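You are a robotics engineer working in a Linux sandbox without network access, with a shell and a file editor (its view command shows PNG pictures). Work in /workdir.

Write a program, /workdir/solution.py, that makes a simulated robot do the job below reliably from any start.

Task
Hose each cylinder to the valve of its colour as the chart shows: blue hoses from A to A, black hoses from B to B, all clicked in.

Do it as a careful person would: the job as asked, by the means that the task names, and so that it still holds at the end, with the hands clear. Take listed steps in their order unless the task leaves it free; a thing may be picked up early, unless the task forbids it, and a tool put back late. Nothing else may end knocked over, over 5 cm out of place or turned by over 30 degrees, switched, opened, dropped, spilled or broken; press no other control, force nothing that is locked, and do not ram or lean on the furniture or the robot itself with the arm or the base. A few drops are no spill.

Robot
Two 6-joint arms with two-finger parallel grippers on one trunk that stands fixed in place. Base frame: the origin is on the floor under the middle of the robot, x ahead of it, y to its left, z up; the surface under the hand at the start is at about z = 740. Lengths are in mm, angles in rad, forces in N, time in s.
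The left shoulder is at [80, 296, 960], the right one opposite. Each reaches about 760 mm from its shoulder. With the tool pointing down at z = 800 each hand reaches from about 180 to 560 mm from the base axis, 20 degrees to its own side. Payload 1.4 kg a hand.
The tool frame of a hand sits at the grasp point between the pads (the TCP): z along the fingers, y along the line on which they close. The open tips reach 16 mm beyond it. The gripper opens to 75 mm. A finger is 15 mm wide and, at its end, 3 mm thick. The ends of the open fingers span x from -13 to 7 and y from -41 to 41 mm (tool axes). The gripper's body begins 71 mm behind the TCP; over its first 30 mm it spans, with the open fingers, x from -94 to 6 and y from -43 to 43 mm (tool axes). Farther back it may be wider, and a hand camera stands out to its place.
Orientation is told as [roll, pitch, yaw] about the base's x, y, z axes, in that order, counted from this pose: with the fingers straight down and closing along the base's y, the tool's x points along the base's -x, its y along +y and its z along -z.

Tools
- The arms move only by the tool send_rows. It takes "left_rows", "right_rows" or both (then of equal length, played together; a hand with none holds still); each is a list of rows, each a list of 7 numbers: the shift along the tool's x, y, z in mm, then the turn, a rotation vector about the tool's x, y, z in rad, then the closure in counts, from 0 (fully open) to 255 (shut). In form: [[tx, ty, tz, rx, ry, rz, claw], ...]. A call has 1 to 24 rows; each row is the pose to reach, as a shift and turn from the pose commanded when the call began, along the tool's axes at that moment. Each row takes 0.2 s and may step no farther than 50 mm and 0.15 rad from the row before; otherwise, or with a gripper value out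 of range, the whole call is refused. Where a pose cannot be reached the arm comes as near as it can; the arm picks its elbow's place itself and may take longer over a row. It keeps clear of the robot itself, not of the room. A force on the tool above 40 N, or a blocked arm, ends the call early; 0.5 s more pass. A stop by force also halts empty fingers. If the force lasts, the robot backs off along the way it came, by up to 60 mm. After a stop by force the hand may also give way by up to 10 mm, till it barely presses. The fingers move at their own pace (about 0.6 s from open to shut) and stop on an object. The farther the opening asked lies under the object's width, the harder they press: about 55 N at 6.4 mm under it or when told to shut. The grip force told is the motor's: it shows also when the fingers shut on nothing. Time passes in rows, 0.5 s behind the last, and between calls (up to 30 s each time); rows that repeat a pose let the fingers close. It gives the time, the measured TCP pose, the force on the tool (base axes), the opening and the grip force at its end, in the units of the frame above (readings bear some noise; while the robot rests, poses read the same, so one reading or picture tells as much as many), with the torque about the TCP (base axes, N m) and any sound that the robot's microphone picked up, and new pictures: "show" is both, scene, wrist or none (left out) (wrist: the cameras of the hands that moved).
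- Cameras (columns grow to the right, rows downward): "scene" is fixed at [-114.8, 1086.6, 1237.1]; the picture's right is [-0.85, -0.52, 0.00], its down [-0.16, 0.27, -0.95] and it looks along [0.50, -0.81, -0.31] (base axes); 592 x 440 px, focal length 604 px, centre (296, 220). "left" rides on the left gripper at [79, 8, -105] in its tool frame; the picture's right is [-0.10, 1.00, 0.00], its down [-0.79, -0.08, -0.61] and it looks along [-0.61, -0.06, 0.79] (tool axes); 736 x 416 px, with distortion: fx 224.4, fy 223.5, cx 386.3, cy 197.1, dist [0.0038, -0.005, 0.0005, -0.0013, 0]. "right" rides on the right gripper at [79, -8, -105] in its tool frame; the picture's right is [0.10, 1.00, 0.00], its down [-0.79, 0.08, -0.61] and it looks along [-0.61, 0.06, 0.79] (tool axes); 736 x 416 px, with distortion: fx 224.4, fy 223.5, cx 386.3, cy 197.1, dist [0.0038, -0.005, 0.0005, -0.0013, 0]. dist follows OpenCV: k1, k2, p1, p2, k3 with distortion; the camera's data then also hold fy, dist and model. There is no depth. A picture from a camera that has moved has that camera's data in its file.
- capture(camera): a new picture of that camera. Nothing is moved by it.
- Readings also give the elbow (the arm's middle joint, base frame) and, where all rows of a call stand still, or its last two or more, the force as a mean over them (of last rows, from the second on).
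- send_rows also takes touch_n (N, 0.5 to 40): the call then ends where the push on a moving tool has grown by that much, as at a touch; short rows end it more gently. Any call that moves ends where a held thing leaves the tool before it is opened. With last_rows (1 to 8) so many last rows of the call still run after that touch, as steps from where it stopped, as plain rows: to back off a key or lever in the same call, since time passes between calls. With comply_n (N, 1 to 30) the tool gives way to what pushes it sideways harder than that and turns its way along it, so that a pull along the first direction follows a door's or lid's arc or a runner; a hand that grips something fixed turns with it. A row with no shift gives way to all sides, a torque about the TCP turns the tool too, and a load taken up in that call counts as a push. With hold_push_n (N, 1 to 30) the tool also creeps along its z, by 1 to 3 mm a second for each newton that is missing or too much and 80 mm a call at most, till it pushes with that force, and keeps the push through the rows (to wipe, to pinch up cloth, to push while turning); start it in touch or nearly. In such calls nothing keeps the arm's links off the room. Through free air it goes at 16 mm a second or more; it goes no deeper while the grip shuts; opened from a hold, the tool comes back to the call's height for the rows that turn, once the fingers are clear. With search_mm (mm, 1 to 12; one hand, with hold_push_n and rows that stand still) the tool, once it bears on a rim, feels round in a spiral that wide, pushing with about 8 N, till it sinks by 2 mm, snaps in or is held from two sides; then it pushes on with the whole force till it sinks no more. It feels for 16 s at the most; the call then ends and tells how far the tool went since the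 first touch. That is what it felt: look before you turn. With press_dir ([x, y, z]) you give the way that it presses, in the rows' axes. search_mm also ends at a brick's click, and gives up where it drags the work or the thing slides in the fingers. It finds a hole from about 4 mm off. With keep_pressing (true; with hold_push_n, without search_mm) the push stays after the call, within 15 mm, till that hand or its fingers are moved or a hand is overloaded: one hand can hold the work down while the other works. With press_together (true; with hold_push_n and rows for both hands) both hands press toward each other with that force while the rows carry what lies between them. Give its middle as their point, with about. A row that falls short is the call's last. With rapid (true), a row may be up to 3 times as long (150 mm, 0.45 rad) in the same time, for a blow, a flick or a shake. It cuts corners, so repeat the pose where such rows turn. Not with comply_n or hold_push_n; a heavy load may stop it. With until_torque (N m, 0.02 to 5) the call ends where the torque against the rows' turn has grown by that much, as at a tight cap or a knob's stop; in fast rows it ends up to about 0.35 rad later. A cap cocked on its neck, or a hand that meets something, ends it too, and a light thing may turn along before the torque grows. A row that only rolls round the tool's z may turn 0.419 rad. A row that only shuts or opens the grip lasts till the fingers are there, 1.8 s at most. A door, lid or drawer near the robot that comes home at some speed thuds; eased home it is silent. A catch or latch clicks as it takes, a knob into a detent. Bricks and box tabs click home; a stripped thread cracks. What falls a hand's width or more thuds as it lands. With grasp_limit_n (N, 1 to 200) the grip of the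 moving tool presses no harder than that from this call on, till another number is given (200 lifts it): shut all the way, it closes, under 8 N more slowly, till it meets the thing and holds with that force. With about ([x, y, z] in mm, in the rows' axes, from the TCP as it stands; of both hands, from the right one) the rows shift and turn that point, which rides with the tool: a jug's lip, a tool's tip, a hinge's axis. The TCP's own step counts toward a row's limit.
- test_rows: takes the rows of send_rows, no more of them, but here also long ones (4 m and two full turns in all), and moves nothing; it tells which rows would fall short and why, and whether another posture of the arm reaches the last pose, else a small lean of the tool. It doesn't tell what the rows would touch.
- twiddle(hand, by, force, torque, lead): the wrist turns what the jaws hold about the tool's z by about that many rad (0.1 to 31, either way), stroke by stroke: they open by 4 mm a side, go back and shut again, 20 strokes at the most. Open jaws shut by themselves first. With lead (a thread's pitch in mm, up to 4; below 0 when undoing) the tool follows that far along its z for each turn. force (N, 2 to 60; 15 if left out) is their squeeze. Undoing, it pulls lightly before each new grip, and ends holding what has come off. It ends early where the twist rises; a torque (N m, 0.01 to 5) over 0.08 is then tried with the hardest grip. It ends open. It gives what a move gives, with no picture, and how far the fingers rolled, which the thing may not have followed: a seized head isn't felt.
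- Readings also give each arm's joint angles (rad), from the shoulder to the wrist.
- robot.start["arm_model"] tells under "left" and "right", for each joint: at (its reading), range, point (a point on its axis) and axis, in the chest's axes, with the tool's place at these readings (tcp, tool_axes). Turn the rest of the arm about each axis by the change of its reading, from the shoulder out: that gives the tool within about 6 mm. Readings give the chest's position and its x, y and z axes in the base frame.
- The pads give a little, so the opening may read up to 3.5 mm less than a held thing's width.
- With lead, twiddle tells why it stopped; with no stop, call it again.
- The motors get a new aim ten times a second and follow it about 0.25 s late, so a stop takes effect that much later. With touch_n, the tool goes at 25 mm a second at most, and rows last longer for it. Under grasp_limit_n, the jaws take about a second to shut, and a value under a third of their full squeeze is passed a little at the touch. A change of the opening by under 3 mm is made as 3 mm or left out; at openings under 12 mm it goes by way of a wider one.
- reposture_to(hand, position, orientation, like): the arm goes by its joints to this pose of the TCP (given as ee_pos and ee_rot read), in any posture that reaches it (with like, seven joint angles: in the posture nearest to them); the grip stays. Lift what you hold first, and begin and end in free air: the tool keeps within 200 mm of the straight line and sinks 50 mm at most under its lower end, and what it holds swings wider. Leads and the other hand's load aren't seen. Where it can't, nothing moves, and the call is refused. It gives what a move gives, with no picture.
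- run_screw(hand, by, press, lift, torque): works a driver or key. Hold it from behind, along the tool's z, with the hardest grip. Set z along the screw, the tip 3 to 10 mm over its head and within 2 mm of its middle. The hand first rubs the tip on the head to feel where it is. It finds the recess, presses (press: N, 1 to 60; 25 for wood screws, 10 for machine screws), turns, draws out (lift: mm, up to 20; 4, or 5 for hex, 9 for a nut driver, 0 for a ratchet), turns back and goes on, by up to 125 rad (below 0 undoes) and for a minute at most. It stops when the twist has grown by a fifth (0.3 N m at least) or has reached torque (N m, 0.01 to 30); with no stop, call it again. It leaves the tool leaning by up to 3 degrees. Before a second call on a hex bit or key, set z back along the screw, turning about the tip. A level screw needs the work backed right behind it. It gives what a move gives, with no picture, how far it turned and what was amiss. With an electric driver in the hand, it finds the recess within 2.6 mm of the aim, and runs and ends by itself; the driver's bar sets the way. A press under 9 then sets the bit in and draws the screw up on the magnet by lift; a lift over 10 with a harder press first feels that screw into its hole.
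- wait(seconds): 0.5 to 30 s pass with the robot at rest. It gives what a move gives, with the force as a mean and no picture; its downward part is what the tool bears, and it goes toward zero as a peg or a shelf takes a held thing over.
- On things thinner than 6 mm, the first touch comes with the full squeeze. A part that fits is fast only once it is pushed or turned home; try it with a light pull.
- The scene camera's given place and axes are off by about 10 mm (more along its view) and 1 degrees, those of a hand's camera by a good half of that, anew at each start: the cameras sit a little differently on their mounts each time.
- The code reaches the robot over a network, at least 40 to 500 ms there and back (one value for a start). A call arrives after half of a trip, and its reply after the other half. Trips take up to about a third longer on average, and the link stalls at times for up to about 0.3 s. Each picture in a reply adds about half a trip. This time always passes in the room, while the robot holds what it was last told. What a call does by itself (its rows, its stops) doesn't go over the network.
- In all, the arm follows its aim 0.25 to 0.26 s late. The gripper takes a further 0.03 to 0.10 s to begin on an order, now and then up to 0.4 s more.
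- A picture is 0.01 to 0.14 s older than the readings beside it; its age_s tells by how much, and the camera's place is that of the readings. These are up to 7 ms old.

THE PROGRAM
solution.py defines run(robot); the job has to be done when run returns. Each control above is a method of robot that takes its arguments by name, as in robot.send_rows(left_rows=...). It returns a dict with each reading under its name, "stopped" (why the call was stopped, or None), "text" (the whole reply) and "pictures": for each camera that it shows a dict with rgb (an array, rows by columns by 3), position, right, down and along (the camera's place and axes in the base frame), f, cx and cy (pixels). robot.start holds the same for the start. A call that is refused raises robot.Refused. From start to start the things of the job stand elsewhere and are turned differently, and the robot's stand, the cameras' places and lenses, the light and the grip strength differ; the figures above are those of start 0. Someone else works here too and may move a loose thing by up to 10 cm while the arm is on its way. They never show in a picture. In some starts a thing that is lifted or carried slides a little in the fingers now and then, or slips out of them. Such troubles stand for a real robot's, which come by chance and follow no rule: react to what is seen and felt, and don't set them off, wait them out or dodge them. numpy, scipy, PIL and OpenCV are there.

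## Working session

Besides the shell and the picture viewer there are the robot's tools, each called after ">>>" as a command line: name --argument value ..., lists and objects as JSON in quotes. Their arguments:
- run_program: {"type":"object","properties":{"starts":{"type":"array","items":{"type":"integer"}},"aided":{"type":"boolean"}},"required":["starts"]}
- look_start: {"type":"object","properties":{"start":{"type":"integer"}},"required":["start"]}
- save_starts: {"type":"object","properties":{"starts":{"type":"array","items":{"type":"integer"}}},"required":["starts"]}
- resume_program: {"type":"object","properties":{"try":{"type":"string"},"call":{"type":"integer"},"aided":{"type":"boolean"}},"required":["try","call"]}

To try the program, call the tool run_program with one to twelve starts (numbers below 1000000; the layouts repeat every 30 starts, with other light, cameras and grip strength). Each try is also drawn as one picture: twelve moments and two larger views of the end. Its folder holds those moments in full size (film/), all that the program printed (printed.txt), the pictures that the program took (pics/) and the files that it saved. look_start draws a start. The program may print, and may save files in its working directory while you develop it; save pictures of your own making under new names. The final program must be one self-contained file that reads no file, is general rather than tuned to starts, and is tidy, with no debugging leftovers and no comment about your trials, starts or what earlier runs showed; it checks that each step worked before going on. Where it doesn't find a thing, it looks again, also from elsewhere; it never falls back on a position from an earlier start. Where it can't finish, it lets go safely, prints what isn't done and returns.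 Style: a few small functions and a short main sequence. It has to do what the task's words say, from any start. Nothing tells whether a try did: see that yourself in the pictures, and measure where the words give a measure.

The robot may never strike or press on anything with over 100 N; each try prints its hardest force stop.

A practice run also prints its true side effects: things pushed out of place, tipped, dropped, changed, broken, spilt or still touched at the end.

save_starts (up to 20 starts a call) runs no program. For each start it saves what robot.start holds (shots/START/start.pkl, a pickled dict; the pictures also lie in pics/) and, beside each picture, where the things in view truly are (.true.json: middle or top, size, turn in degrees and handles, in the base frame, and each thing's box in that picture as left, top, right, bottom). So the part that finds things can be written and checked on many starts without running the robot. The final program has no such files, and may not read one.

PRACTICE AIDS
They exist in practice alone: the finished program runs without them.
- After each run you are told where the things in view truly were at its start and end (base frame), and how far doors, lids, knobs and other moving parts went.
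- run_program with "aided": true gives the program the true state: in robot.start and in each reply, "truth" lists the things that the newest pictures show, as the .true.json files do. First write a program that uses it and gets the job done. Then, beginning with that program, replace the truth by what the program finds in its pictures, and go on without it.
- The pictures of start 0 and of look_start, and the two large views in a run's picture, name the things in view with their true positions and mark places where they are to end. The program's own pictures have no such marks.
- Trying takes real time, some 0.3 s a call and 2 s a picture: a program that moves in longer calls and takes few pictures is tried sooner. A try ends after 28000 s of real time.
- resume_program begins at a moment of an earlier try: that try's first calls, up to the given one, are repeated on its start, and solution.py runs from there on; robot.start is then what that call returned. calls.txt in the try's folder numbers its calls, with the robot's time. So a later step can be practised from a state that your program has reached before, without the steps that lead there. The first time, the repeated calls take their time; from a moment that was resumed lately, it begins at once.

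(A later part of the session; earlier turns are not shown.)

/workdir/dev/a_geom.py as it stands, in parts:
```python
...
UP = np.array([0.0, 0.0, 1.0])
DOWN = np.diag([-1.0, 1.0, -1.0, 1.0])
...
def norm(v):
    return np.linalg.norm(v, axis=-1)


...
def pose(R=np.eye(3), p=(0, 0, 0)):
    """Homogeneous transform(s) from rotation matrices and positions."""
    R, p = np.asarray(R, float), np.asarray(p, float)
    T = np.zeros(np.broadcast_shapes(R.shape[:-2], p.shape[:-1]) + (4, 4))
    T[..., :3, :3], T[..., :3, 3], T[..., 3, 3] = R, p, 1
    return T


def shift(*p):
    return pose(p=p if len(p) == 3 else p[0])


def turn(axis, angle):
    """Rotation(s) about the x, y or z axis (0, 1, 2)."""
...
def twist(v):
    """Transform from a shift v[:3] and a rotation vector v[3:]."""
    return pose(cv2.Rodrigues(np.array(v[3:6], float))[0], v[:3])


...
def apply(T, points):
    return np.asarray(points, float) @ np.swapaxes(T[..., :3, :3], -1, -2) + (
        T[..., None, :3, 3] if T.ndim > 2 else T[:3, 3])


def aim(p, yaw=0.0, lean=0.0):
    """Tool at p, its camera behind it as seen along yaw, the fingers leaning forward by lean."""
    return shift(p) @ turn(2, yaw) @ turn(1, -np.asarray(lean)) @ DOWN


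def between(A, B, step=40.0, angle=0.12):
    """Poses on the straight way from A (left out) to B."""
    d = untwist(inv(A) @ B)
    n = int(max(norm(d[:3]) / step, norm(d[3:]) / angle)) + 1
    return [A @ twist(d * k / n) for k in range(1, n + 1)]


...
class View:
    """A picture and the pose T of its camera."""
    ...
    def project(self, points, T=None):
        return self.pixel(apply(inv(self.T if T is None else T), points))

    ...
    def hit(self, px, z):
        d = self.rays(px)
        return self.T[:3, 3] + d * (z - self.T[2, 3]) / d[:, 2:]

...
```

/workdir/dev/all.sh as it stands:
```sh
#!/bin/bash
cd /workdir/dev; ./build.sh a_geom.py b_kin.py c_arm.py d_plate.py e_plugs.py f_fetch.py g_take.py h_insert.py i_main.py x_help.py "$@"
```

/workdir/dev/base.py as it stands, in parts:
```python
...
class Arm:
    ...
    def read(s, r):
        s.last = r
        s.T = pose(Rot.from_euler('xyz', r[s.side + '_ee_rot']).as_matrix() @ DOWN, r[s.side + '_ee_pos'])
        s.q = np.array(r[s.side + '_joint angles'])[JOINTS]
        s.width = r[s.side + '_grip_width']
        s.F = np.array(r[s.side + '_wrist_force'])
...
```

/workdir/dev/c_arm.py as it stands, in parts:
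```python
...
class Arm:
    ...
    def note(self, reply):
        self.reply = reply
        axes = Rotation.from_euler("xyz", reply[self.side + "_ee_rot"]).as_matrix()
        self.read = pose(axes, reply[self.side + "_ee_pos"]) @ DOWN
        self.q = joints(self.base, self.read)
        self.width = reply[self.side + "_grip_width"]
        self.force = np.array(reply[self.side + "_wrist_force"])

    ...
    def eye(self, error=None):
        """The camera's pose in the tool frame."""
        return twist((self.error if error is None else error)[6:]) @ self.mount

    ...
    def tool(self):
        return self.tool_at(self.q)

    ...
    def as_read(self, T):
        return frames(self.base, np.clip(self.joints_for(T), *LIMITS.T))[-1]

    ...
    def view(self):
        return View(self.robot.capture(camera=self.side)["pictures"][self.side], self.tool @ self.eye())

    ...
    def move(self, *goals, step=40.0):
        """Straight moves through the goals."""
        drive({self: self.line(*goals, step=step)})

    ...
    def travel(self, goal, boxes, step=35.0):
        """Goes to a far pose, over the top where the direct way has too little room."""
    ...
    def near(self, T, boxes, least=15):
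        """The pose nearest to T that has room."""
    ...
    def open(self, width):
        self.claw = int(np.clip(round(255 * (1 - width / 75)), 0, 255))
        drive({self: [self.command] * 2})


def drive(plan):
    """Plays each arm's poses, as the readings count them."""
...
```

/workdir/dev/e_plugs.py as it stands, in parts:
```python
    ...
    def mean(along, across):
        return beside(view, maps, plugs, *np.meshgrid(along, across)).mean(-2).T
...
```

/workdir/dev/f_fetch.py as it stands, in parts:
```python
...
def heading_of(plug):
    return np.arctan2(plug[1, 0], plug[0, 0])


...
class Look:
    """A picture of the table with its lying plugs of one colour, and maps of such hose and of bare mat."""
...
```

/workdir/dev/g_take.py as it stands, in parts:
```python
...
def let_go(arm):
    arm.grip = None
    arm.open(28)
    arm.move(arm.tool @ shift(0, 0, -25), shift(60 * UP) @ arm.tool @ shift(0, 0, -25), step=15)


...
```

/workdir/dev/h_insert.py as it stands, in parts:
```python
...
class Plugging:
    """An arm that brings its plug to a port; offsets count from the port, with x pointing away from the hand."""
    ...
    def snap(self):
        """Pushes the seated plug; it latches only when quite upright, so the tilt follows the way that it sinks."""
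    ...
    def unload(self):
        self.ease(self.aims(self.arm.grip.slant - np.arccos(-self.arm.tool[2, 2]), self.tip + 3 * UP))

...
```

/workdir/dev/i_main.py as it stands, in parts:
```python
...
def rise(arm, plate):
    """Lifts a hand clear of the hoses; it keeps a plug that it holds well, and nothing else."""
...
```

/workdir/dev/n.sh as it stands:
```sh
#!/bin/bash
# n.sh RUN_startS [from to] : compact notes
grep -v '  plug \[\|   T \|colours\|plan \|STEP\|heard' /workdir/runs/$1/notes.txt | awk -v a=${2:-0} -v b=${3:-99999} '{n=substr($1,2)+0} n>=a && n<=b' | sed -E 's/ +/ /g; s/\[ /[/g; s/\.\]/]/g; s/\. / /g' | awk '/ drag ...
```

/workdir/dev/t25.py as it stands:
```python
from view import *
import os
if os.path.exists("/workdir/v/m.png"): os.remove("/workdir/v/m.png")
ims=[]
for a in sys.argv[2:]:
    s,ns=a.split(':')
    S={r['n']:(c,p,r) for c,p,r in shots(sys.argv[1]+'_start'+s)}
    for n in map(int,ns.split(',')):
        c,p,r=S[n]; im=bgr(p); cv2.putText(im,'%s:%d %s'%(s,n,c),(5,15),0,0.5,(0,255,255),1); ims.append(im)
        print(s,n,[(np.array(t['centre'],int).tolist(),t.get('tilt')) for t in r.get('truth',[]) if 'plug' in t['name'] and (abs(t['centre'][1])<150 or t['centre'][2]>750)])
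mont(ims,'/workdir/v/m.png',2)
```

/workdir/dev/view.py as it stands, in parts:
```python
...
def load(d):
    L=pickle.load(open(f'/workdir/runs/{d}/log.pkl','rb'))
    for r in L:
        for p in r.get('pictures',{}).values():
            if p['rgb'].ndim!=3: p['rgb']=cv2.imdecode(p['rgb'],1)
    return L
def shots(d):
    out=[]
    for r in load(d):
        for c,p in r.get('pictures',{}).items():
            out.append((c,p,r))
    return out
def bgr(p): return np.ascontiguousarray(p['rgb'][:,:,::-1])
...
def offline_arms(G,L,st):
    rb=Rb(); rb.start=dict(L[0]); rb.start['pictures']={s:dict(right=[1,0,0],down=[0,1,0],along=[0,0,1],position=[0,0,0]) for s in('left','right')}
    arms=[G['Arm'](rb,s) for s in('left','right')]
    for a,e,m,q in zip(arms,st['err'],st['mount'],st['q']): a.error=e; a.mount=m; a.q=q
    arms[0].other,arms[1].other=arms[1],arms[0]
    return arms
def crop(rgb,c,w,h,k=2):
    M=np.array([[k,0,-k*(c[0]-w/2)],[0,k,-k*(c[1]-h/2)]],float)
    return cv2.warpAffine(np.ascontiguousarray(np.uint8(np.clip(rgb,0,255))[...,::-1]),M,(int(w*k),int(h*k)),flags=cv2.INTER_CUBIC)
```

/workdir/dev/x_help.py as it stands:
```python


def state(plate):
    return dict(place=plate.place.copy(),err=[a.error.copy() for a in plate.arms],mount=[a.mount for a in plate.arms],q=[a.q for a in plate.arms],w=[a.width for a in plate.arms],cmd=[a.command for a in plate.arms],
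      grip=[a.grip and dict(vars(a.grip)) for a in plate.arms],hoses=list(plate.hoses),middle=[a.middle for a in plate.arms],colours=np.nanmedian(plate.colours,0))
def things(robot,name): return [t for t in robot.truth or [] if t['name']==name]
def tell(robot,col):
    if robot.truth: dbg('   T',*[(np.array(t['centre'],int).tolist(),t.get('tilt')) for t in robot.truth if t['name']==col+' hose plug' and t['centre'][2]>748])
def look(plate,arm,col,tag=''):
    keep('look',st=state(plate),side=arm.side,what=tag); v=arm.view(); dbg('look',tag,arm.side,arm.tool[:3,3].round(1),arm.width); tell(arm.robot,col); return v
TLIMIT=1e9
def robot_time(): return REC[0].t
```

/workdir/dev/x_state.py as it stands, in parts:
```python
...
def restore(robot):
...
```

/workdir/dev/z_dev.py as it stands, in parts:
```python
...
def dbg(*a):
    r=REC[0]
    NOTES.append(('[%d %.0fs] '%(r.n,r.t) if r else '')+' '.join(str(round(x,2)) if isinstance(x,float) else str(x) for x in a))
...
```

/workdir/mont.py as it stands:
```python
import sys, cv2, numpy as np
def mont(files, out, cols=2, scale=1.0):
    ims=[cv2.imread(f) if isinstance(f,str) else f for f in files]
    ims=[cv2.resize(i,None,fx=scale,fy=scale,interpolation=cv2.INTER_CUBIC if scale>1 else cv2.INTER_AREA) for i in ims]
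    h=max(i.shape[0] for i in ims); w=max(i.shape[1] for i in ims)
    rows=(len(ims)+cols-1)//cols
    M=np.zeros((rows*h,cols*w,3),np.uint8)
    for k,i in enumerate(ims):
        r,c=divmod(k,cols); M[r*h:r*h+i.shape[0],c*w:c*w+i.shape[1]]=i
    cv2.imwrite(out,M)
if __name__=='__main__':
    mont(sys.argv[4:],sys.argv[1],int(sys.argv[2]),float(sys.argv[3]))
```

>>> resume_program --try "043_start68" --call 193 --aided true

```text
start 68: the program ran to its end; ended at 352 s after 34 calls; force stops 0; side effects: air black hose1 is still touched; picture: runs/044_start68/film.png
truly, at the start (base frame, mm): blue air hose middle [349.0, 483.0, 744.0]; blue hose plug middle [334.0, 381.0, 746.0], turned 9.0 degrees; blue hose plug middle [395.0, 391.0, 746.0], turned 9.0 degrees; blue air hose middle [365.0, 388.0, 747.0]; blue hose plug middle [336.0, 289.0, 746.0], turned 6.0 degrees; blue hose plug middle [398.0, 295.0, 746.0], turned 5.0 degrees; blue air hose middle [623.0, 399.0, 744.0]; blue hose plug middle [561.0, 317.0, 746.0], turned -19.0 degrees; blue hose plug middle [620.0, 296.0, 746.0], turned -19.0 degrees; black air hose middle [244.0, -183.0, 744.0]; black hose plug middle [230.0, -81.0, 746.0], turned -9.0 degrees; black hose plug middle [291.0, -91.0, 746.0], turned -9.0 degrees; black air hose middle [405.0, -313.0, 744.0]; black hose plug middle [361.0, -219.0, 746.0], turned 7.0 degrees; black hose plug middle [423.0, -211.0, 746.0], turned 7.0 degrees; black air hose middle [497.0, -273.0, 744.0]
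truly, at the end (base frame, mm): blue air hose middle [349.0, 483.0, 744.0]; blue hose plug middle [334.0, 381.0, 746.0], turned 9.0 degrees; blue hose plug middle [393.0, 391.0, 746.0], turned 7.0 degrees; blue air hose middle [422.0, 127.0, 871.0]; blue hose plug middle [400.0, 56.0, 787.0], turned -140.0 degrees; blue hose plug middle [456.0, 194.0, 788.0], turned -167.0 degrees; blue air hose middle [623.0, 399.0, 744.0]; blue hose plug middle [561.0, 317.0, 746.0], turned -19.0 degrees; blue hose plug middle [620.0, 296.0, 746.0], turned -19.0 degrees; black air hose middle [244.0, -183.0, 744.0]; black hose plug middle [230.0, -81.0, 746.0], turned -9.0 degrees; black hose plug middle [291.0, -91.0, 746.0], turned -9.0 degrees; black air hose middle [396.0, 50.0, 930.0]; black hose plug middle [436.0, -86.0, 953.0], turned 63.0 degrees; black hose plug middle [400.0, 141.0, 788.0], turned -157.0 degrees; black air hose middle [497.0, -273.0, 744.0]
```

```bash
cd /workdir/dev; cut -c1-200 ../runs/044_start68/notes.txt; python3 - <<'E'
from view import *
S=[(c,p,r) for c,p,r in shots('044_start68') if c=='left']
print([r['n'] for c,p,r in S])
ims=[bgr(p) for c,p,r in S[2:]]
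mont([ims[i] for i in (0,1,3,5,7,8)],'/workdir/v/m.png',2)
E
```

```text
[4 319s]   >> heard: snap
[4 319s] pulse right 1.4 [-3.3  1.4 -7.1] [ -3.5   1.1 -12.4] [4.1 2.6 6.6] True
[5 322s]   >> heard: snap
[5 322s] pulse left 1.4 [-2.7 -1.6 -4.3] [ -2.9  -1.8 -10.2] [-0.8 -1.1  4.8] True
[14 335s] look  left [261.1 159.1 978.9] 75.0
[14 335s]    T ([345, -39, 788], 3) ([400, 142, 788], 4)
[16 337s] look  left [242.5  99.2 917.8] 75.0
[16 337s]    T ([345, -39, 788], 3) ([400, 142, 788], 4)
[17 339s] 0 miss [ 1.06  1.65  5.05 -0.01 -0.   -0.01] [-3.3  2.  -3.8] [-1.9  0.7 -2.1] [0.03, -0.11, -0.09]
[19 341s] 1 miss [ 5.59  3.08 10.06 -0.02  0.01 -0.01] [ -5.4   2.5 -10.3] [-2.5  1.4 -3.5] [0.01, -0.19, -0.1]
[21 342s] 2 miss [12.26  6.22 14.58 -0.03  0.01  0.01] [ -7.9   0.6 -18.4] [-1.9  1.5 -5. ] [0.02, -0.26, -0.1]
[23 344s] 3 miss [19.86  8.03 17.94 -0.04  0.02  0.01] [ -8.5  -1.7 -26.6] [-2.5  2.4 -6.6] [0.13, -0.32, -0.08]
[25 345s] 4 miss [27.61  8.62 21.21 -0.04  0.03  0.01] [ -8.   -3.5 -34.8] [ -0.4   2.5 -10.3] [0.26, -0.48, -0.19]
[27 347s] 5 miss [35.76  9.16 24.25 -0.05  0.05  0.  ] [ -7.2  -5.5 -43.2] [ -3.4   2.  -12. ] [0.31, -0.59, -0.21]
[29 349s] 6 miss [41.48 10.25 29.33 -0.06  0.06 -0.  ] [ -8.6  -5.4 -50.8] [ -5.    0.8 -14.9] [0.48, -0.72, -0.24]
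[31 350s]   >> heard: pop
[31 350s] 7 miss [11.59  2.4   9.05 -0.02  0.03 -0.01] [ -2.4  -0.7 -14.7] [-2.6 -0.2 -1.8] [-0.03, -0.11, 0.03]
[33 352s] 8 miss [ 9.19  0.8   6.04 -0.01  0.02 -0.  ] [ -0.5  -0.7 -11. ] [ 0.1  0.3 -1.7] [-0.04, -0.07, 0.01]
cpu 1
[2, 14, 16, 18, 20, 22, 24, 26, 28, 30, 32, 34]
```

View /workdir/v/m.png

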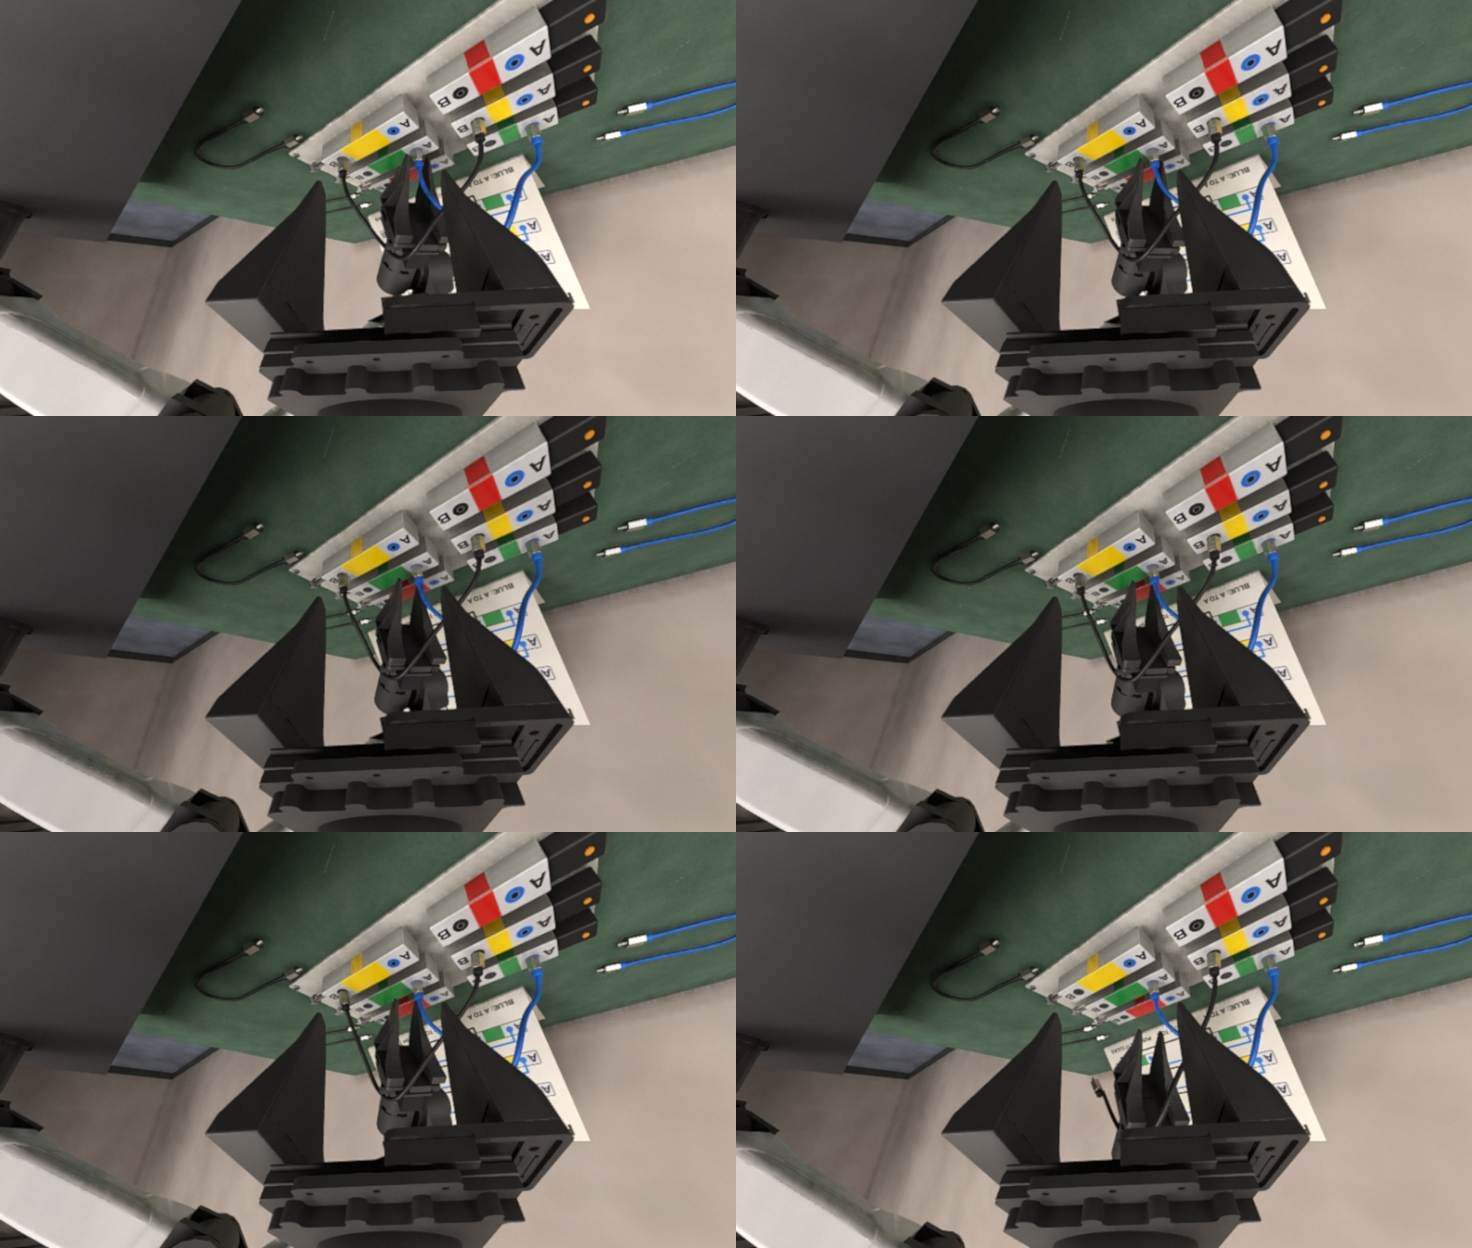

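```bash
cd /workdir/dev; python3 - <<'E'
from view import *
S={r['n']:p for c,p,r in shots('044_start68') if c=='left'}
mont([crop(S[14]['rgb'],(410,200),200,200,3),crop(S[16]['rgb'],(410,220),200,200,3)],'/workdir/v/m.png',2)
E
```

```text
(no output)
```

View /workdir/v/m.png

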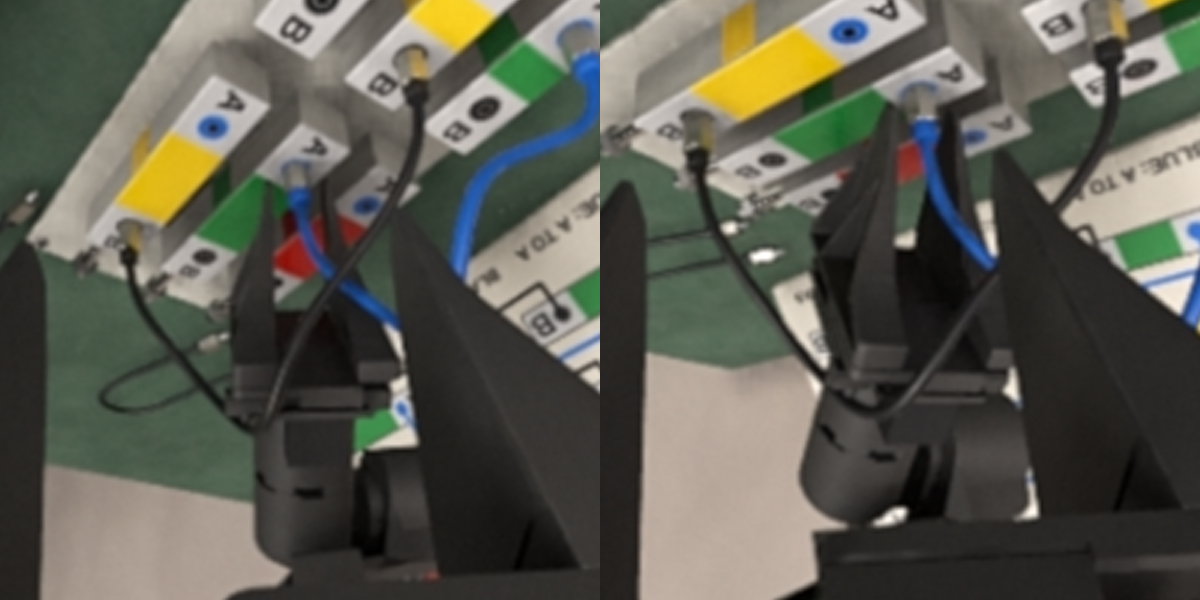

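```bash
cd /workdir/dev; cat > t44.py <<'E'
import pickle,glob,numpy as np,sys
from scipy.spatial.transform import Rotation
np.set_printoptions(precision=1,suppress=True,linewidth=200)
G={}; exec(open('a_geom.py').read(),G); globals().update(G)
def rd(r,s): return pose(Rotation.from_euler('xyz',r[s+'_ee_rot']).as_matrix(),r[s+'_ee_pos'])@DOWN
for d in sorted(glob.glob('/workdir/runs/043_*')):
    L=pickle.load(open(d+'/log.pkl','rb')); cmd={s:rd(L[0],s) for s in('left','right')}; out=[]
    for r in L:
        if r.get('call')!='send_rows': continue
        for s in cmd:
            if s+'_rows' in r['kw']:
                old=cmd[s]; cmd[s]=old@twist(r['kw'][s+'_rows'][-1]); R=rd(r,s)
                if r['stopped'] or 'out of reach' in r['text']: cmd[s]=R; continue
                if cmd[s][2,3]-old[2,3]>25 and R[2,3]>830 and R[2,2]>-0.8: out.append(np.r_[(R-cmd[s])[:3,3],norm((R-cmd[s])[:3,3]),r[s+'_wrist_force'][2]])
    out=np.array(out); print(d[-2:],len(out),'mean',out.mean(0),'max lag %.1f'%out[:,3].max(),'minF %.1f'%out[:,4].min())
E
python3 t44.py
```

```text
62 26 mean [-1.5  0.6 -3.9  5.  -1.2] max lag 16.0 minF -5.1
65 9 mean [-0.8  0.2 -2.2  4.4 -0.8] max lag 9.3 minF -1.3
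66 20 mean [-1.2  0.6 -3.3  4.  -0.9] max lag 6.8 minF -3.8
68 22 mean [-0.9  0.2 -3.8  4.3 -0.7] max lag 10.4 minF -2.1
69 25 mean [-1.1  1.1 -3.1  4.4 -0.8] max lag 7.2 minF -2.5
71 9 mean [-0.5 -0.7 -2.5  3.6 -0.7] max lag 7.2 minF -1.6
72 16 mean [-0.9  0.9 -1.9  3.3 -1.2] max lag 7.0 minF -2.8
74 3 mean [-0.7  1.1 -0.7  1.8  0.1] max lag 2.5 minF -0.9
75 22 mean [-1.9  0.2 -4.   4.8 -0.5] max lag 12.8 minF -1.8
79 27 mean [-1.4  0.1 -4.4  5.1 -0.7] max lag 13.1 minF -3.1
81 10 mean [-1.3  0.2 -3.5  4.1 -0.8] max lag 6.9 minF -1.8
83 21 mean [-1.7  0.5 -4.4  5.  -0.7] max lag 13.3 minF -3.7
```

```bash
cd /workdir/dev; cat > e10.py <<'E'


def creep(arm, goal, tag=''):
    lags = []
    for T in between(arm.command, arm.as_read(goal), 12, 0.14):
        drive({arm: [T]})
        lags.append(round(norm((arm.read - T)[:3, 3])))
        if lags[-1] > 15: break
    dbg('creep', tag, lags, arm.force, arm.q.round(2))
    return lags[-1] <= 15


def run(robot):
    plate = restore(robot); L, R = plate.arms
    ends = [Plugging(L, plate, 8, np.radians(-90), np.radians(36)), Plugging(R, plate, 6, np.radians(125), np.radians(36))]
    ends[1].snap(); ends[0].snap(); ends[0].unload(); let_go(L); rise(L, plate); L.open(75)
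    ends[1].unload(); R.grip = None; R.open(28)
    target = apply(plate.T, [-20, -40, 90])
    L.travel(L.near(aim(target + [-110, 130, 110], -0.9, 0.3), plate.boxes), plate.boxes)
    start = R.tool @ shift(0, 0, -15)
    creep(R, start, 'back'); creep(R, shift(100 * UP) @ start, 'up'); R.move(start); L.view()
    side = start[:3, 1]
    for roll, away in ((0.5, 20), (1.0, 20), (1.0, 50)):
        T = shift(-away * side) @ start @ shift(-44, 0, 0) @ turn(2, -roll) @ shift(44, 0, 0)
        creep(R, T, 'roll'); L.view()
        ok = creep(R, shift(100 * UP) @ T, 'up'); L.view()
        if ok: break
        R.move(T)
E
./all.sh x_state.py e10.py
```

```text
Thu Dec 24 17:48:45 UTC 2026
```

>>> resume_program --try "043_start68" --call 193

```text
start 68: the program ran to its end; ended at 360 s after 44 calls; force stops 0; side effects: none; picture: runs/045_start68/film.png
truly, at the start (base frame, mm): blue air hose middle [349.0, 483.0, 744.0]; blue hose plug middle [334.0, 381.0, 746.0], turned 9.0 degrees; blue hose plug middle [395.0, 391.0, 746.0], turned 9.0 degrees; blue air hose middle [365.0, 388.0, 747.0]; blue hose plug middle [336.0, 289.0, 746.0], turned 6.0 degrees; blue hose plug middle [398.0, 295.0, 746.0], turned 5.0 degrees; blue air hose middle [623.0, 399.0, 744.0]; blue hose plug middle [561.0, 317.0, 746.0], turned -19.0 degrees; blue hose plug middle [620.0, 296.0, 746.0], turned -19.0 degrees; black air hose middle [244.0, -183.0, 744.0]; black hose plug middle [230.0, -81.0, 746.0], turned -9.0 degrees; black hose plug middle [291.0, -91.0, 746.0], turned -9.0 degrees; black air hose middle [405.0, -313.0, 744.0]; black hose plug middle [361.0, -219.0, 746.0], turned 7.0 degrees; black hose plug middle [423.0, -211.0, 746.0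], turned 7.0 degrees; black air hose middle [497.0, -273.0, 744.0]
truly, at the end (base frame, mm): blue air hose middle [349.0, 483.0, 744.0]; blue air hose middle [423.0, 129.0, 871.0]; blue hose plug middle [400.0, 56.0, 788.0], turned -141.0 degrees; blue hose plug middle [456.0, 194.0, 788.0], turned -167.0 degrees; blue air hose middle [623.0, 399.0, 744.0]; blue hose plug middle [561.0, 317.0, 746.0], turned -19.0 degrees; blue hose plug middle [620.0, 296.0, 746.0], turned -19.0 degrees; black air hose middle [244.0, -183.0, 744.0]; black hose plug middle [230.0, -81.0, 746.0], turned -9.0 degrees; black hose plug middle [291.0, -91.0, 746.0], turned -9.0 degrees; black air hose middle [371.0, 51.0, 873.0]; black hose plug middle [345.0, -39.0, 788.0], turned 172.0 degrees; black hose plug middle [400.0, 142.0, 788.0], turned -156.0 degrees; black air hose middle [497.0, -273.0, 744.0]; black hose plug middle [492.0, -170.0, 746.0], turned -15.0 degrees; black hose plug middle [552.0, -186.0, 746.0], turned -15.0 degrees
```

```bash
cd /workdir/dev; cut -c1-200 ../runs/045_start68/notes.txt; python3 - <<'E'
from view import *
S=[p for c,p,r in shots('045_start68') if c=='left'][1:]
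mont([crop(p['rgb'],(410,210),220,220,1.7) for p in S],'/workdir/v/m.png',4)
E
```

```text
[4 319s]   >> heard: snap
[4 319s] pulse right 1.4 [-3.3  1.4 -7.1] [ -3.4   1.2 -12.1] [3.3 2.3 5.8] True
[5 322s]   >> heard: snap
[5 322s] pulse left 1.4 [-2.7 -1.6 -4.3] [ -3.1  -1.9 -10.1] [ 0.4 -0.7  5.1] True
[15 337s] creep back [3, 7] [-6.4 -0.7 -2.1] [ 0.55  1.   -0.63 -0.34  0.96  1.67]
[16 338s] creep up [16] [-5.7 -0.6 -4. ] [ 0.56  1.   -0.64 -0.31  0.96  1.67]
[22 343s] creep roll [5, 6, 13, 3] [-6.3 -0.9  0. ] [ 0.56  1.08 -0.8  -0.25  0.96  2.03]
[25 345s] creep up [12, 17] [-5.7 -0.8 -5.3] [ 0.56  1.08 -0.84 -0.2   0.96  2.05]
[28 347s] creep roll [3] [ 0.5  1.4 -0.9] [ 0.56  1.08 -0.82 -0.25  0.95  2.05]
[31 349s] creep up [11, 19] [-5.3  0.2 -4.9] [ 0.56  1.07 -0.82 -0.21  0.96  2.05]
[36 354s] creep roll [5, 3, 5] [-6.7 -2.9 -0.8] [ 0.56  1.28 -1.22 -0.07  0.96  2.05]
[42 359s] creep up [2, 6, 7, 7, 29] [-4.6 -0.4 -1.8] [ 0.56  1.22 -1.34 -0.02  0.96  2.05]
cpu 1
```

View /workdir/v/m.png

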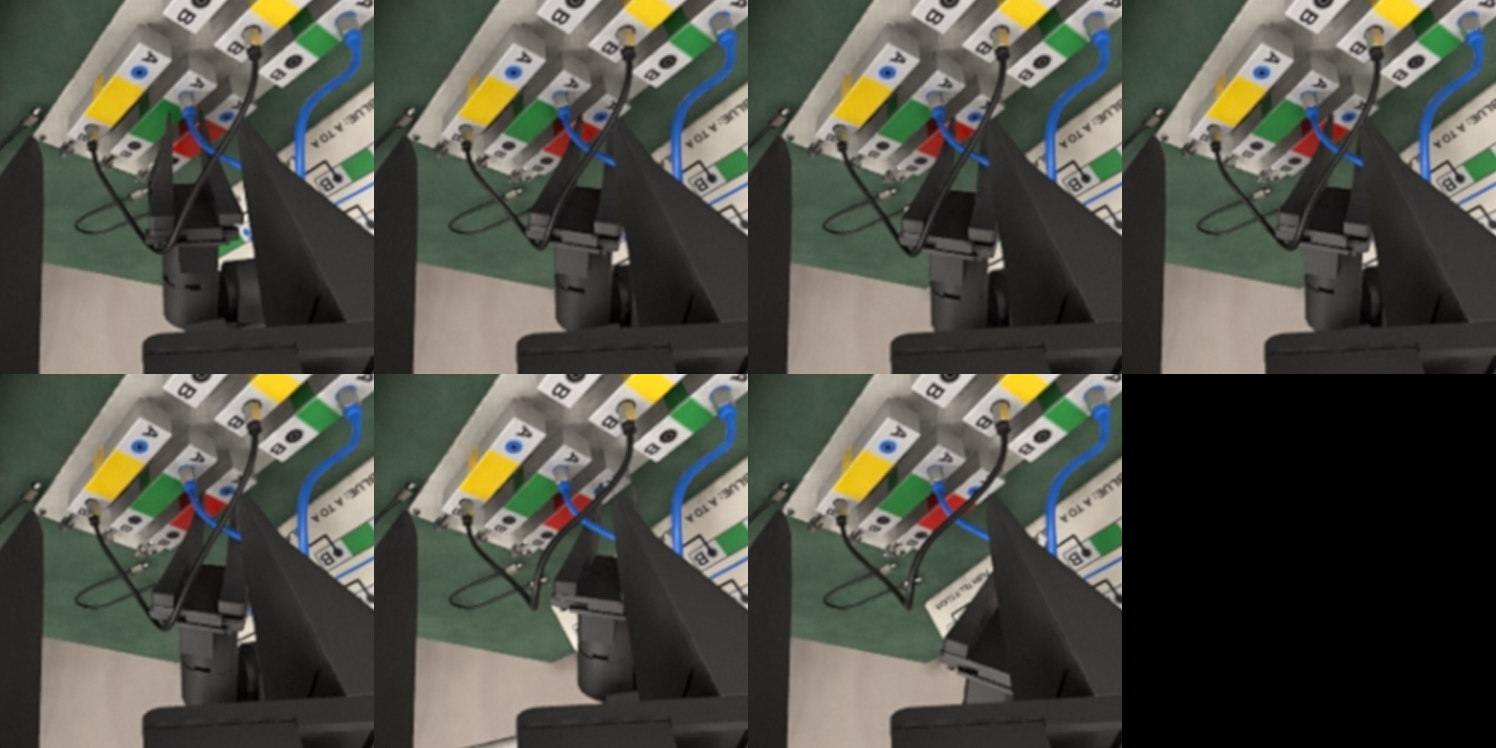

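```bash
cd /workdir/dev; for s in 65 71 81 74; do echo == $s; W=130 ./n.sh 043_start$s | grep -v 'Traceback\|File\|^ \|TIGHT' | head -24; done
```

```text
== 65
[44 89s] plate [488.177 76.498 778.012 0 ] 0.85 18 [-0.0, 1.8]
[55 111s] pick right [360 -174 747] clutter 2 14 miss [0.7 0.9 -3.6] 13.7 [-0.1 -1.3 2 ]
[68 149s] standing []
[68 149s] MISHAP the free plug was not seen standing
[81 180s] standing []
[81 180s] MISHAP the free plug was not seen standing
[102 234s] pinch right [663 -316 755] [1.8 -0.3 1.3] 4.6 [-0.3 -0.3 2.2] to [459 -398 755]
[119 269s] pinch right [258 -330 756] [-0.5 -1.9 0.5] 4.6 [0.8 -0.7 3.6] to [389 -232 756]
[141 314s] pinch right [314 -251 756] [-2 -2.2 -0.2] 4.6 [0.3 -1.1 3.7] to [294 -458 756]
[162 354s] pinch right [470 -319 756] [0.8 0.2 0.4] 4.8 [-0.2 0.2 1.2] to [355 -259 756]
[182 392s] pick right [337 -71 747] clutter 5 0 miss [3.3 1.5 5.3] 11.0 [-1.3 -1.9 7 ]
[182 392s] MISHAP the fingers missed the lying plug
[198 424s] pinch right [371 -236 756] [1 -0.7 -0.5] 4.7 [-0.5 -0.7 1.1] to [401 -458 756]
[219 464s] pinch right [305 -298 756] [-0.6 -0.1 -0.1] 4.4 [-1 0 2.1] to [342 -269 756]
[239 501s] pinch right [346 -280 756] [-0.2 -1.6 -0.2] 4.7 [-0.4 -0.3 2.2] to [361 -291 756]
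[255 532s] pick right [315 -106 747] clutter 7 0 miss [0.5 -0.9 -2.9] 13.6 [-1.3 0.6 -0.2]
TimeoutError

cpu 69
== 71
[40 74s] plate [386.087 -13.634 778.062 0.027] 1.16 15 [-1.2, 0.2]
[56 100s] pick right [248 -218 747] clutter 0 0 miss [1.2 3.7 7.5] 0.0 [-0.5 -0.2 10.1]
[56 100s] MISHAP the fingers missed the lying plug
[73 131s] pick right [527 -266 747] clutter 1 9 miss [-0.5 -0.7 -1.7] 12.4 [0.1 -0.3 0.7]
[73 131s] MISHAP the fingers missed the lying plug
[91 164s] pick right [582 -296 747] clutter 9 14 miss [1 -0.5 -2.4] 13.3 [0.1 -0.5 -0.2]
[104 200s] standing [(0.9, [260.0, -8.0, 741.0]), (0.67, [254.0, -39.0, 741.0])]
[104 200s] MISHAP the free plug was not seen standing
[117 228s] standing [(0.9, [258.0, -6.0, 741.0]), (0.73, [259.0, -39.0, 741.0])]
[117 228s] MISHAP the free plug was not seen standing
[123 250s] >> right hand out of reach, approached as far as the arm can: row 12 (row 12: the arm would meet the robot's body; shor
[140 279s] pinch right [249 -403 756] [1 0.4 -0.3] 4.3 [-0.4 0.8 6.9] to [336 -560 756]
[156 306s] pick right [231 -384 747] clutter 3 0 miss [-2.3 3.1 -1.8] 13.7 [-0.4 -0.4 3.1]
[169 340s] standing [(0.9, [212.0, 0.0, 741.0]), (0.74, [220.0, 21.0, 741.0]), (0.73, [201.0, -33.0, 741.0])]
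[169 340s] MISHAP the free plug was not seen standing
[182 368s] standing [(0.91, [207.0, -8.0, 740.0]), (0.78, [210.0, 21.0, 741.0]), (0.68, [199.0, -37.0, 741.0])]
[182 368s] MISHAP the free plug was not seen standing
[206 421s] pinch right [401 -455 756] [1.6 -0.2 -1.1] 4.7 [-0.4 -0.3 2.4] to [254 -561 756]
[227 454s] pinch right [247 -563 756] [0 5.7 3.9] 5.0 [0 2.6 6.7] to [409 -552 756]
[248 487s] pinch right [406 -544 756] [1.9 -2 -0.8] 4.7 [-0.5 0.5 2.5] to [357 -564 756]
[267 518s] pinch right [355 -563 756] [3.2 -3 0.1] 4.3 [-0.5 -0.1 2.4] to [277 -556 756]
TimeoutError

cpu 61
== 81
[42 90s] plate [511.41 104.078 777.766 -0.047] 0.88 17 [0.4, 1.2]
[55 116s] pinch right [273 -260 756] [-2.7 -2.1 -0.6] 4.4 [0 -0.8 3.4] to [436 -433 756]
[73 153s] pick right [365 -246 747] clutter 0 0 miss [-0.3 0 -3.1] 13.6 [-0.5 -1 0.6]
[86 190s] standing [(0.69, [332.0, 15.0, 741.0])]
[92 201s] take left [337.1 28.1 740.7] axis [-0.184 0.19 -0.964] miss [-0.73 0.58 1.31 -0 0 -0 ] 0.0
[94 205s] MISHAP the fingers missed the free plug
[107 236s] standing [(0.77, [380.0, -24.0, 741.0])]
[107 236s] MISHAP the free plug was not seen standing
[129 295s] pick right [389 -163 747] clutter 15 0 miss [-2.4 -0 -0.5] 11.9 [-2.3 0.4 3.8]
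[129 295s] MISHAP the fingers missed the lying plug
[145 329s] pinch right [543 -368 756] [1.8 -0.6 -0 ] 5.3 [2.3 0.1 2 ] to [328 -448 756]
[163 365s] pinch right [341 -445 756] [0.5 -1.2 0.5] 4.8 [-0.9 0.1 1 ] to [404 -184 756]
[186 414s] pick right [299 -43 747] clutter 5 0 miss [-0.3 3.7 7.6] 1.5 [-1.3 -2.2 5.5]
[186 414s] MISHAP the fingers missed the lying plug
[201 449s] pinch right [383 -220 756] [0.5 2.1 1.5] 7.7 [1.3 0.8 2.3] to [436 -436 756]
[224 492s] pick right [403 -240 747] clutter 0 0 miss [1.3 0.2 -1.1] 13.6 [-0.9 0 2.8]
[237 530s] standing [(0.94, [342.0, 4.0, 741.0]), (0.68, [329.0, -27.0, 741.0])]
[245 544s] take left [339.1 -2.1 739.1] axis [0.177 0.196 -0.964] miss [-0.54 0.09 0.37 -0 0 0 ] 13.0
TimeoutError

cpu 57
== 74
[41 72s] plate [395.783 -21.354 777.674 0.007] 0.92 18 [-0.4, 0.5]
[75 124s] MISHAP no black hose was found within reach
[110 180s] MISHAP no black hose was found within reach
[145 236s] MISHAP no black hose was found within reach
[180 292s] MISHAP no black hose was found within reach
[215 350s] MISHAP no black hose was found within reach
[250 406s] MISHAP no black hose was found within reach
[285 461s] MISHAP no black hose was found within reach
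[320 515s] MISHAP no black hose was found within reach
[355 572s] MISHAP no black hose was found within reach
TimeoutError

cpu 139
```

```bash
cd /workdir/dev; grep '   T ' ../runs/043_start71/notes.txt ../runs/043_start65/notes.txt ../runs/043_start81/notes.txt | cut -d: -f2- | cut -c1-150; python3 t25.py 043 71:51,104 65:68 81:86 >/dev/null
```

```text
[104 200s]    T ([280, -21, 758], 14) ([217, -43, 785], 2)
[117 228s]    T ([275, -20, 758], 15) ([216, -43, 784], 3)
[169 340s]    T ([281, -46, 794], 1) ([222, -11, 758], 14) ([229, -359, 753], 51) ([184, -320, 752], 55)
[182 368s]    T ([281, -47, 794], 1) ([221, -13, 758], 13) ([229, -359, 753], 51) ([184, -320, 752], 55)
[68 149s]    T ([383, -40, 792], 1) ([433, -87, 771], 60)
[81 180s]    T ([382, -39, 793], 1) ([389, 49, 753], 50)
[86 190s]    T ([387, -22, 793], 1) ([347, 25, 758], 10)
[107 236s]    T ([387, -20, 794], 1) ([371, -18, 758], 21)
[237 530s]    T ([385, -143, 749], 77) ([387, -18, 793], 1) ([330, 9, 758], 22)
```

View /workdir/v/m.png

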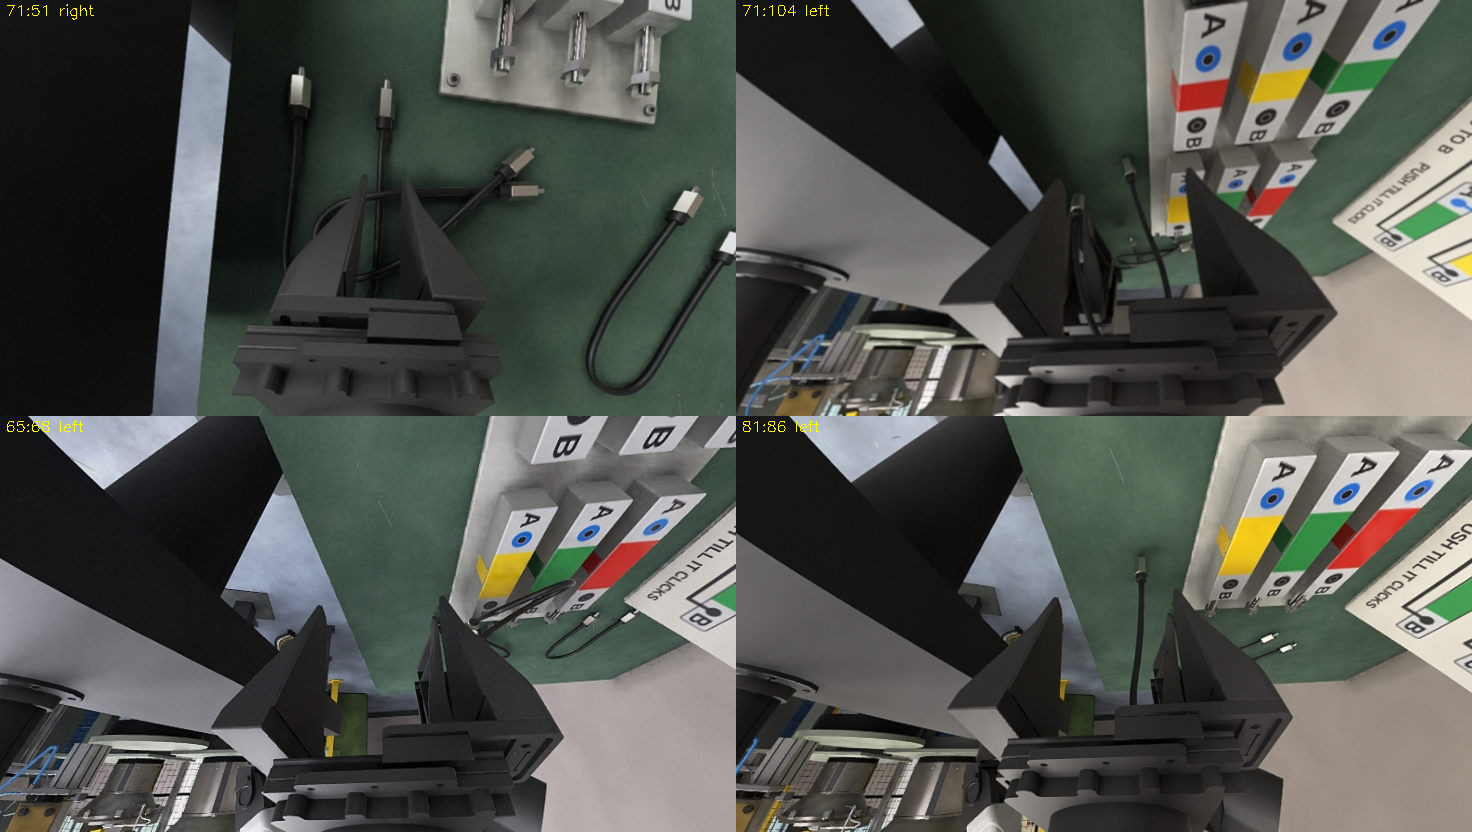

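```bash
cd /workdir/dev; cat > t45.py <<'E'
# t45.py RUN start:n ... : true plugs near the TCP, and the true plate, at picture n
from view import *
for a in sys.argv[2:]:
    s,n=a.split(':'); L=load(sys.argv[1]+'_start'+s); n=int(n)
    r=[r for r in L if r.get('pictures') and r['n']<=n][-1]; c=list(r['pictures'])[0]
    pl=[t for x in L for t in x.get('truth') or [] if 'plate' in t['name'] or 'board' in t['name']][:1]
    st=[x for x in L if 'st' in x][0]['st']
    print(a,r['n'],'est plate',st['place'],[(t['name'],t['centre'],t.get('turn')) for t in pl])
    print('   ',[(t['centre'],t.get('tilt'),t.get('turn')) for t in r['truth'] if 'plug' in t['name'] and np.linalg.norm((np.array(t['centre'])-r['pictures'][c]['position'])[:2])<130])
E
python3 t45.py 043 71:51 81:181 65:177; python3 - <<'E'
from view import *
L=load('043_start71'); print(sorted({t['name'] for x in L for t in x.get('truth') or []}))
E
python3 t25.py 043 81:181 65:177 >/dev/null
```

```text
71:51 51 est plate [386.087 -13.634 778.062   0.027] []
    [([203.0, -245.0, 746.0], 90, None), ([265.0, -246.0, 746.0], 90, None)]
81:181 179 est plate [511.41  104.078 777.766  -0.047] []
    [([372.0, -130.0, 748.0], 81, None), ([414.0, -107.0, 746.0], 90, None), ([305.0, -50.0, 746.0], 90, None)]
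65:177 174 est plate [488.177  76.498 778.012   0.   ] []
    [([268.0, -309.0, 750.0], 63, None), ([394.0, -324.0, 749.0], 74, None)]
['black air hose', 'black hose plug', 'blue air hose', 'blue hose plug', 'hose chart']Traceback (most recent call last):
  File "/workdir/dev/t25.py", line 9, in <module>
    c,p,r=S[n]; im=bgr(p); cv2.putText(im,'%s:%d %s'%(s,n,c),(5,15),0,0.5,(0,255,255),1); ims.append(im)
          ~^^^
KeyError: 181
```

View /workdir/v/m.png

```text
The path /workdir/v/m.png does not exist. Please provide a valid path.
```

```bash
cd /workdir/dev; cat > t46.py <<'E'
# t46.py RUN start:n ... : close look overlay (found plugs), and the picked pose
from view import *
import os
G={'dbg':dbg,'keep':keep}
for f in 'a_geom b_kin c_arm d_plate e_plugs f_fetch'.split(): exec(open(f+'.py').read(),G)
globals().update(G)
ims=[]
for a in sys.argv[3:]:
    s,n=a.split(':'); L=load(sys.argv[1]+'_start'+s); n=int(n)
    r=[r for r in L if r.get('pictures') and r['n']<=n][-1]; c=list(r['pictures'])[0]
    st=[x for x in L if 'st' in x][0]['st']; arms=offline_arms(G,L,st); arm=arms[c=='right']
    arm.note([x for x in L if c+'_ee_pos' in x and x['n']<=r['n']][-1])
    v=View(r['pictures'][c],arm.tool@arm.eye()); ctr=v.hit(np.array([[386,105]]),747)[0]
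    look=Look(v,sys.argv[2],ctr,25); im=crop(v.rgb,(386,110),200,200,3)
    for p in look.plugs:
        px=(v.project(apply(p,[[0,0,0],[-10,0,0],[-30,0,0],[-38,0,0]]))-[286,10])*3
        for q in px: cv2.circle(im,tuple(int(x) for x in q),3,(0,0,255),-1)
        print(a,r['n'],p[:3,3].round(1),round(np.degrees(heading_of(p))),'eye',v.T[:3,3].round())
    print('   ',[(t['centre'],t.get('tilt'),t.get('turn')) for t in r['truth'] if 'plug' in t['name'] and norm((np.array(t['centre'])-ctr)[:2])<90])
    ims.append(im)
mont(ims,'/workdir/v/m.png',3)
E
python3 t46.py 043 black 71:51 81:181 65:180
```

```text
71:51 51 [ 248.  -217.7  746.8] 94 eye [ 248. -304.  913.]
    [([203.0, -245.0, 746.0], 90, None), ([265.0, -246.0, 746.0], 90, None)]
81:181 179 [299.  -42.5 746.8] 107 eye [ 312. -130.  919.]
    [([305.0, -50.0, 746.0], 90, None)]
65:180 178 [337.4 -71.1 746.8] 103 eye [ 350. -162.  914.]
    [([356.0, -90.0, 747.0], 90, None), ([419.0, -134.0, 752.0], 103, None)]
```

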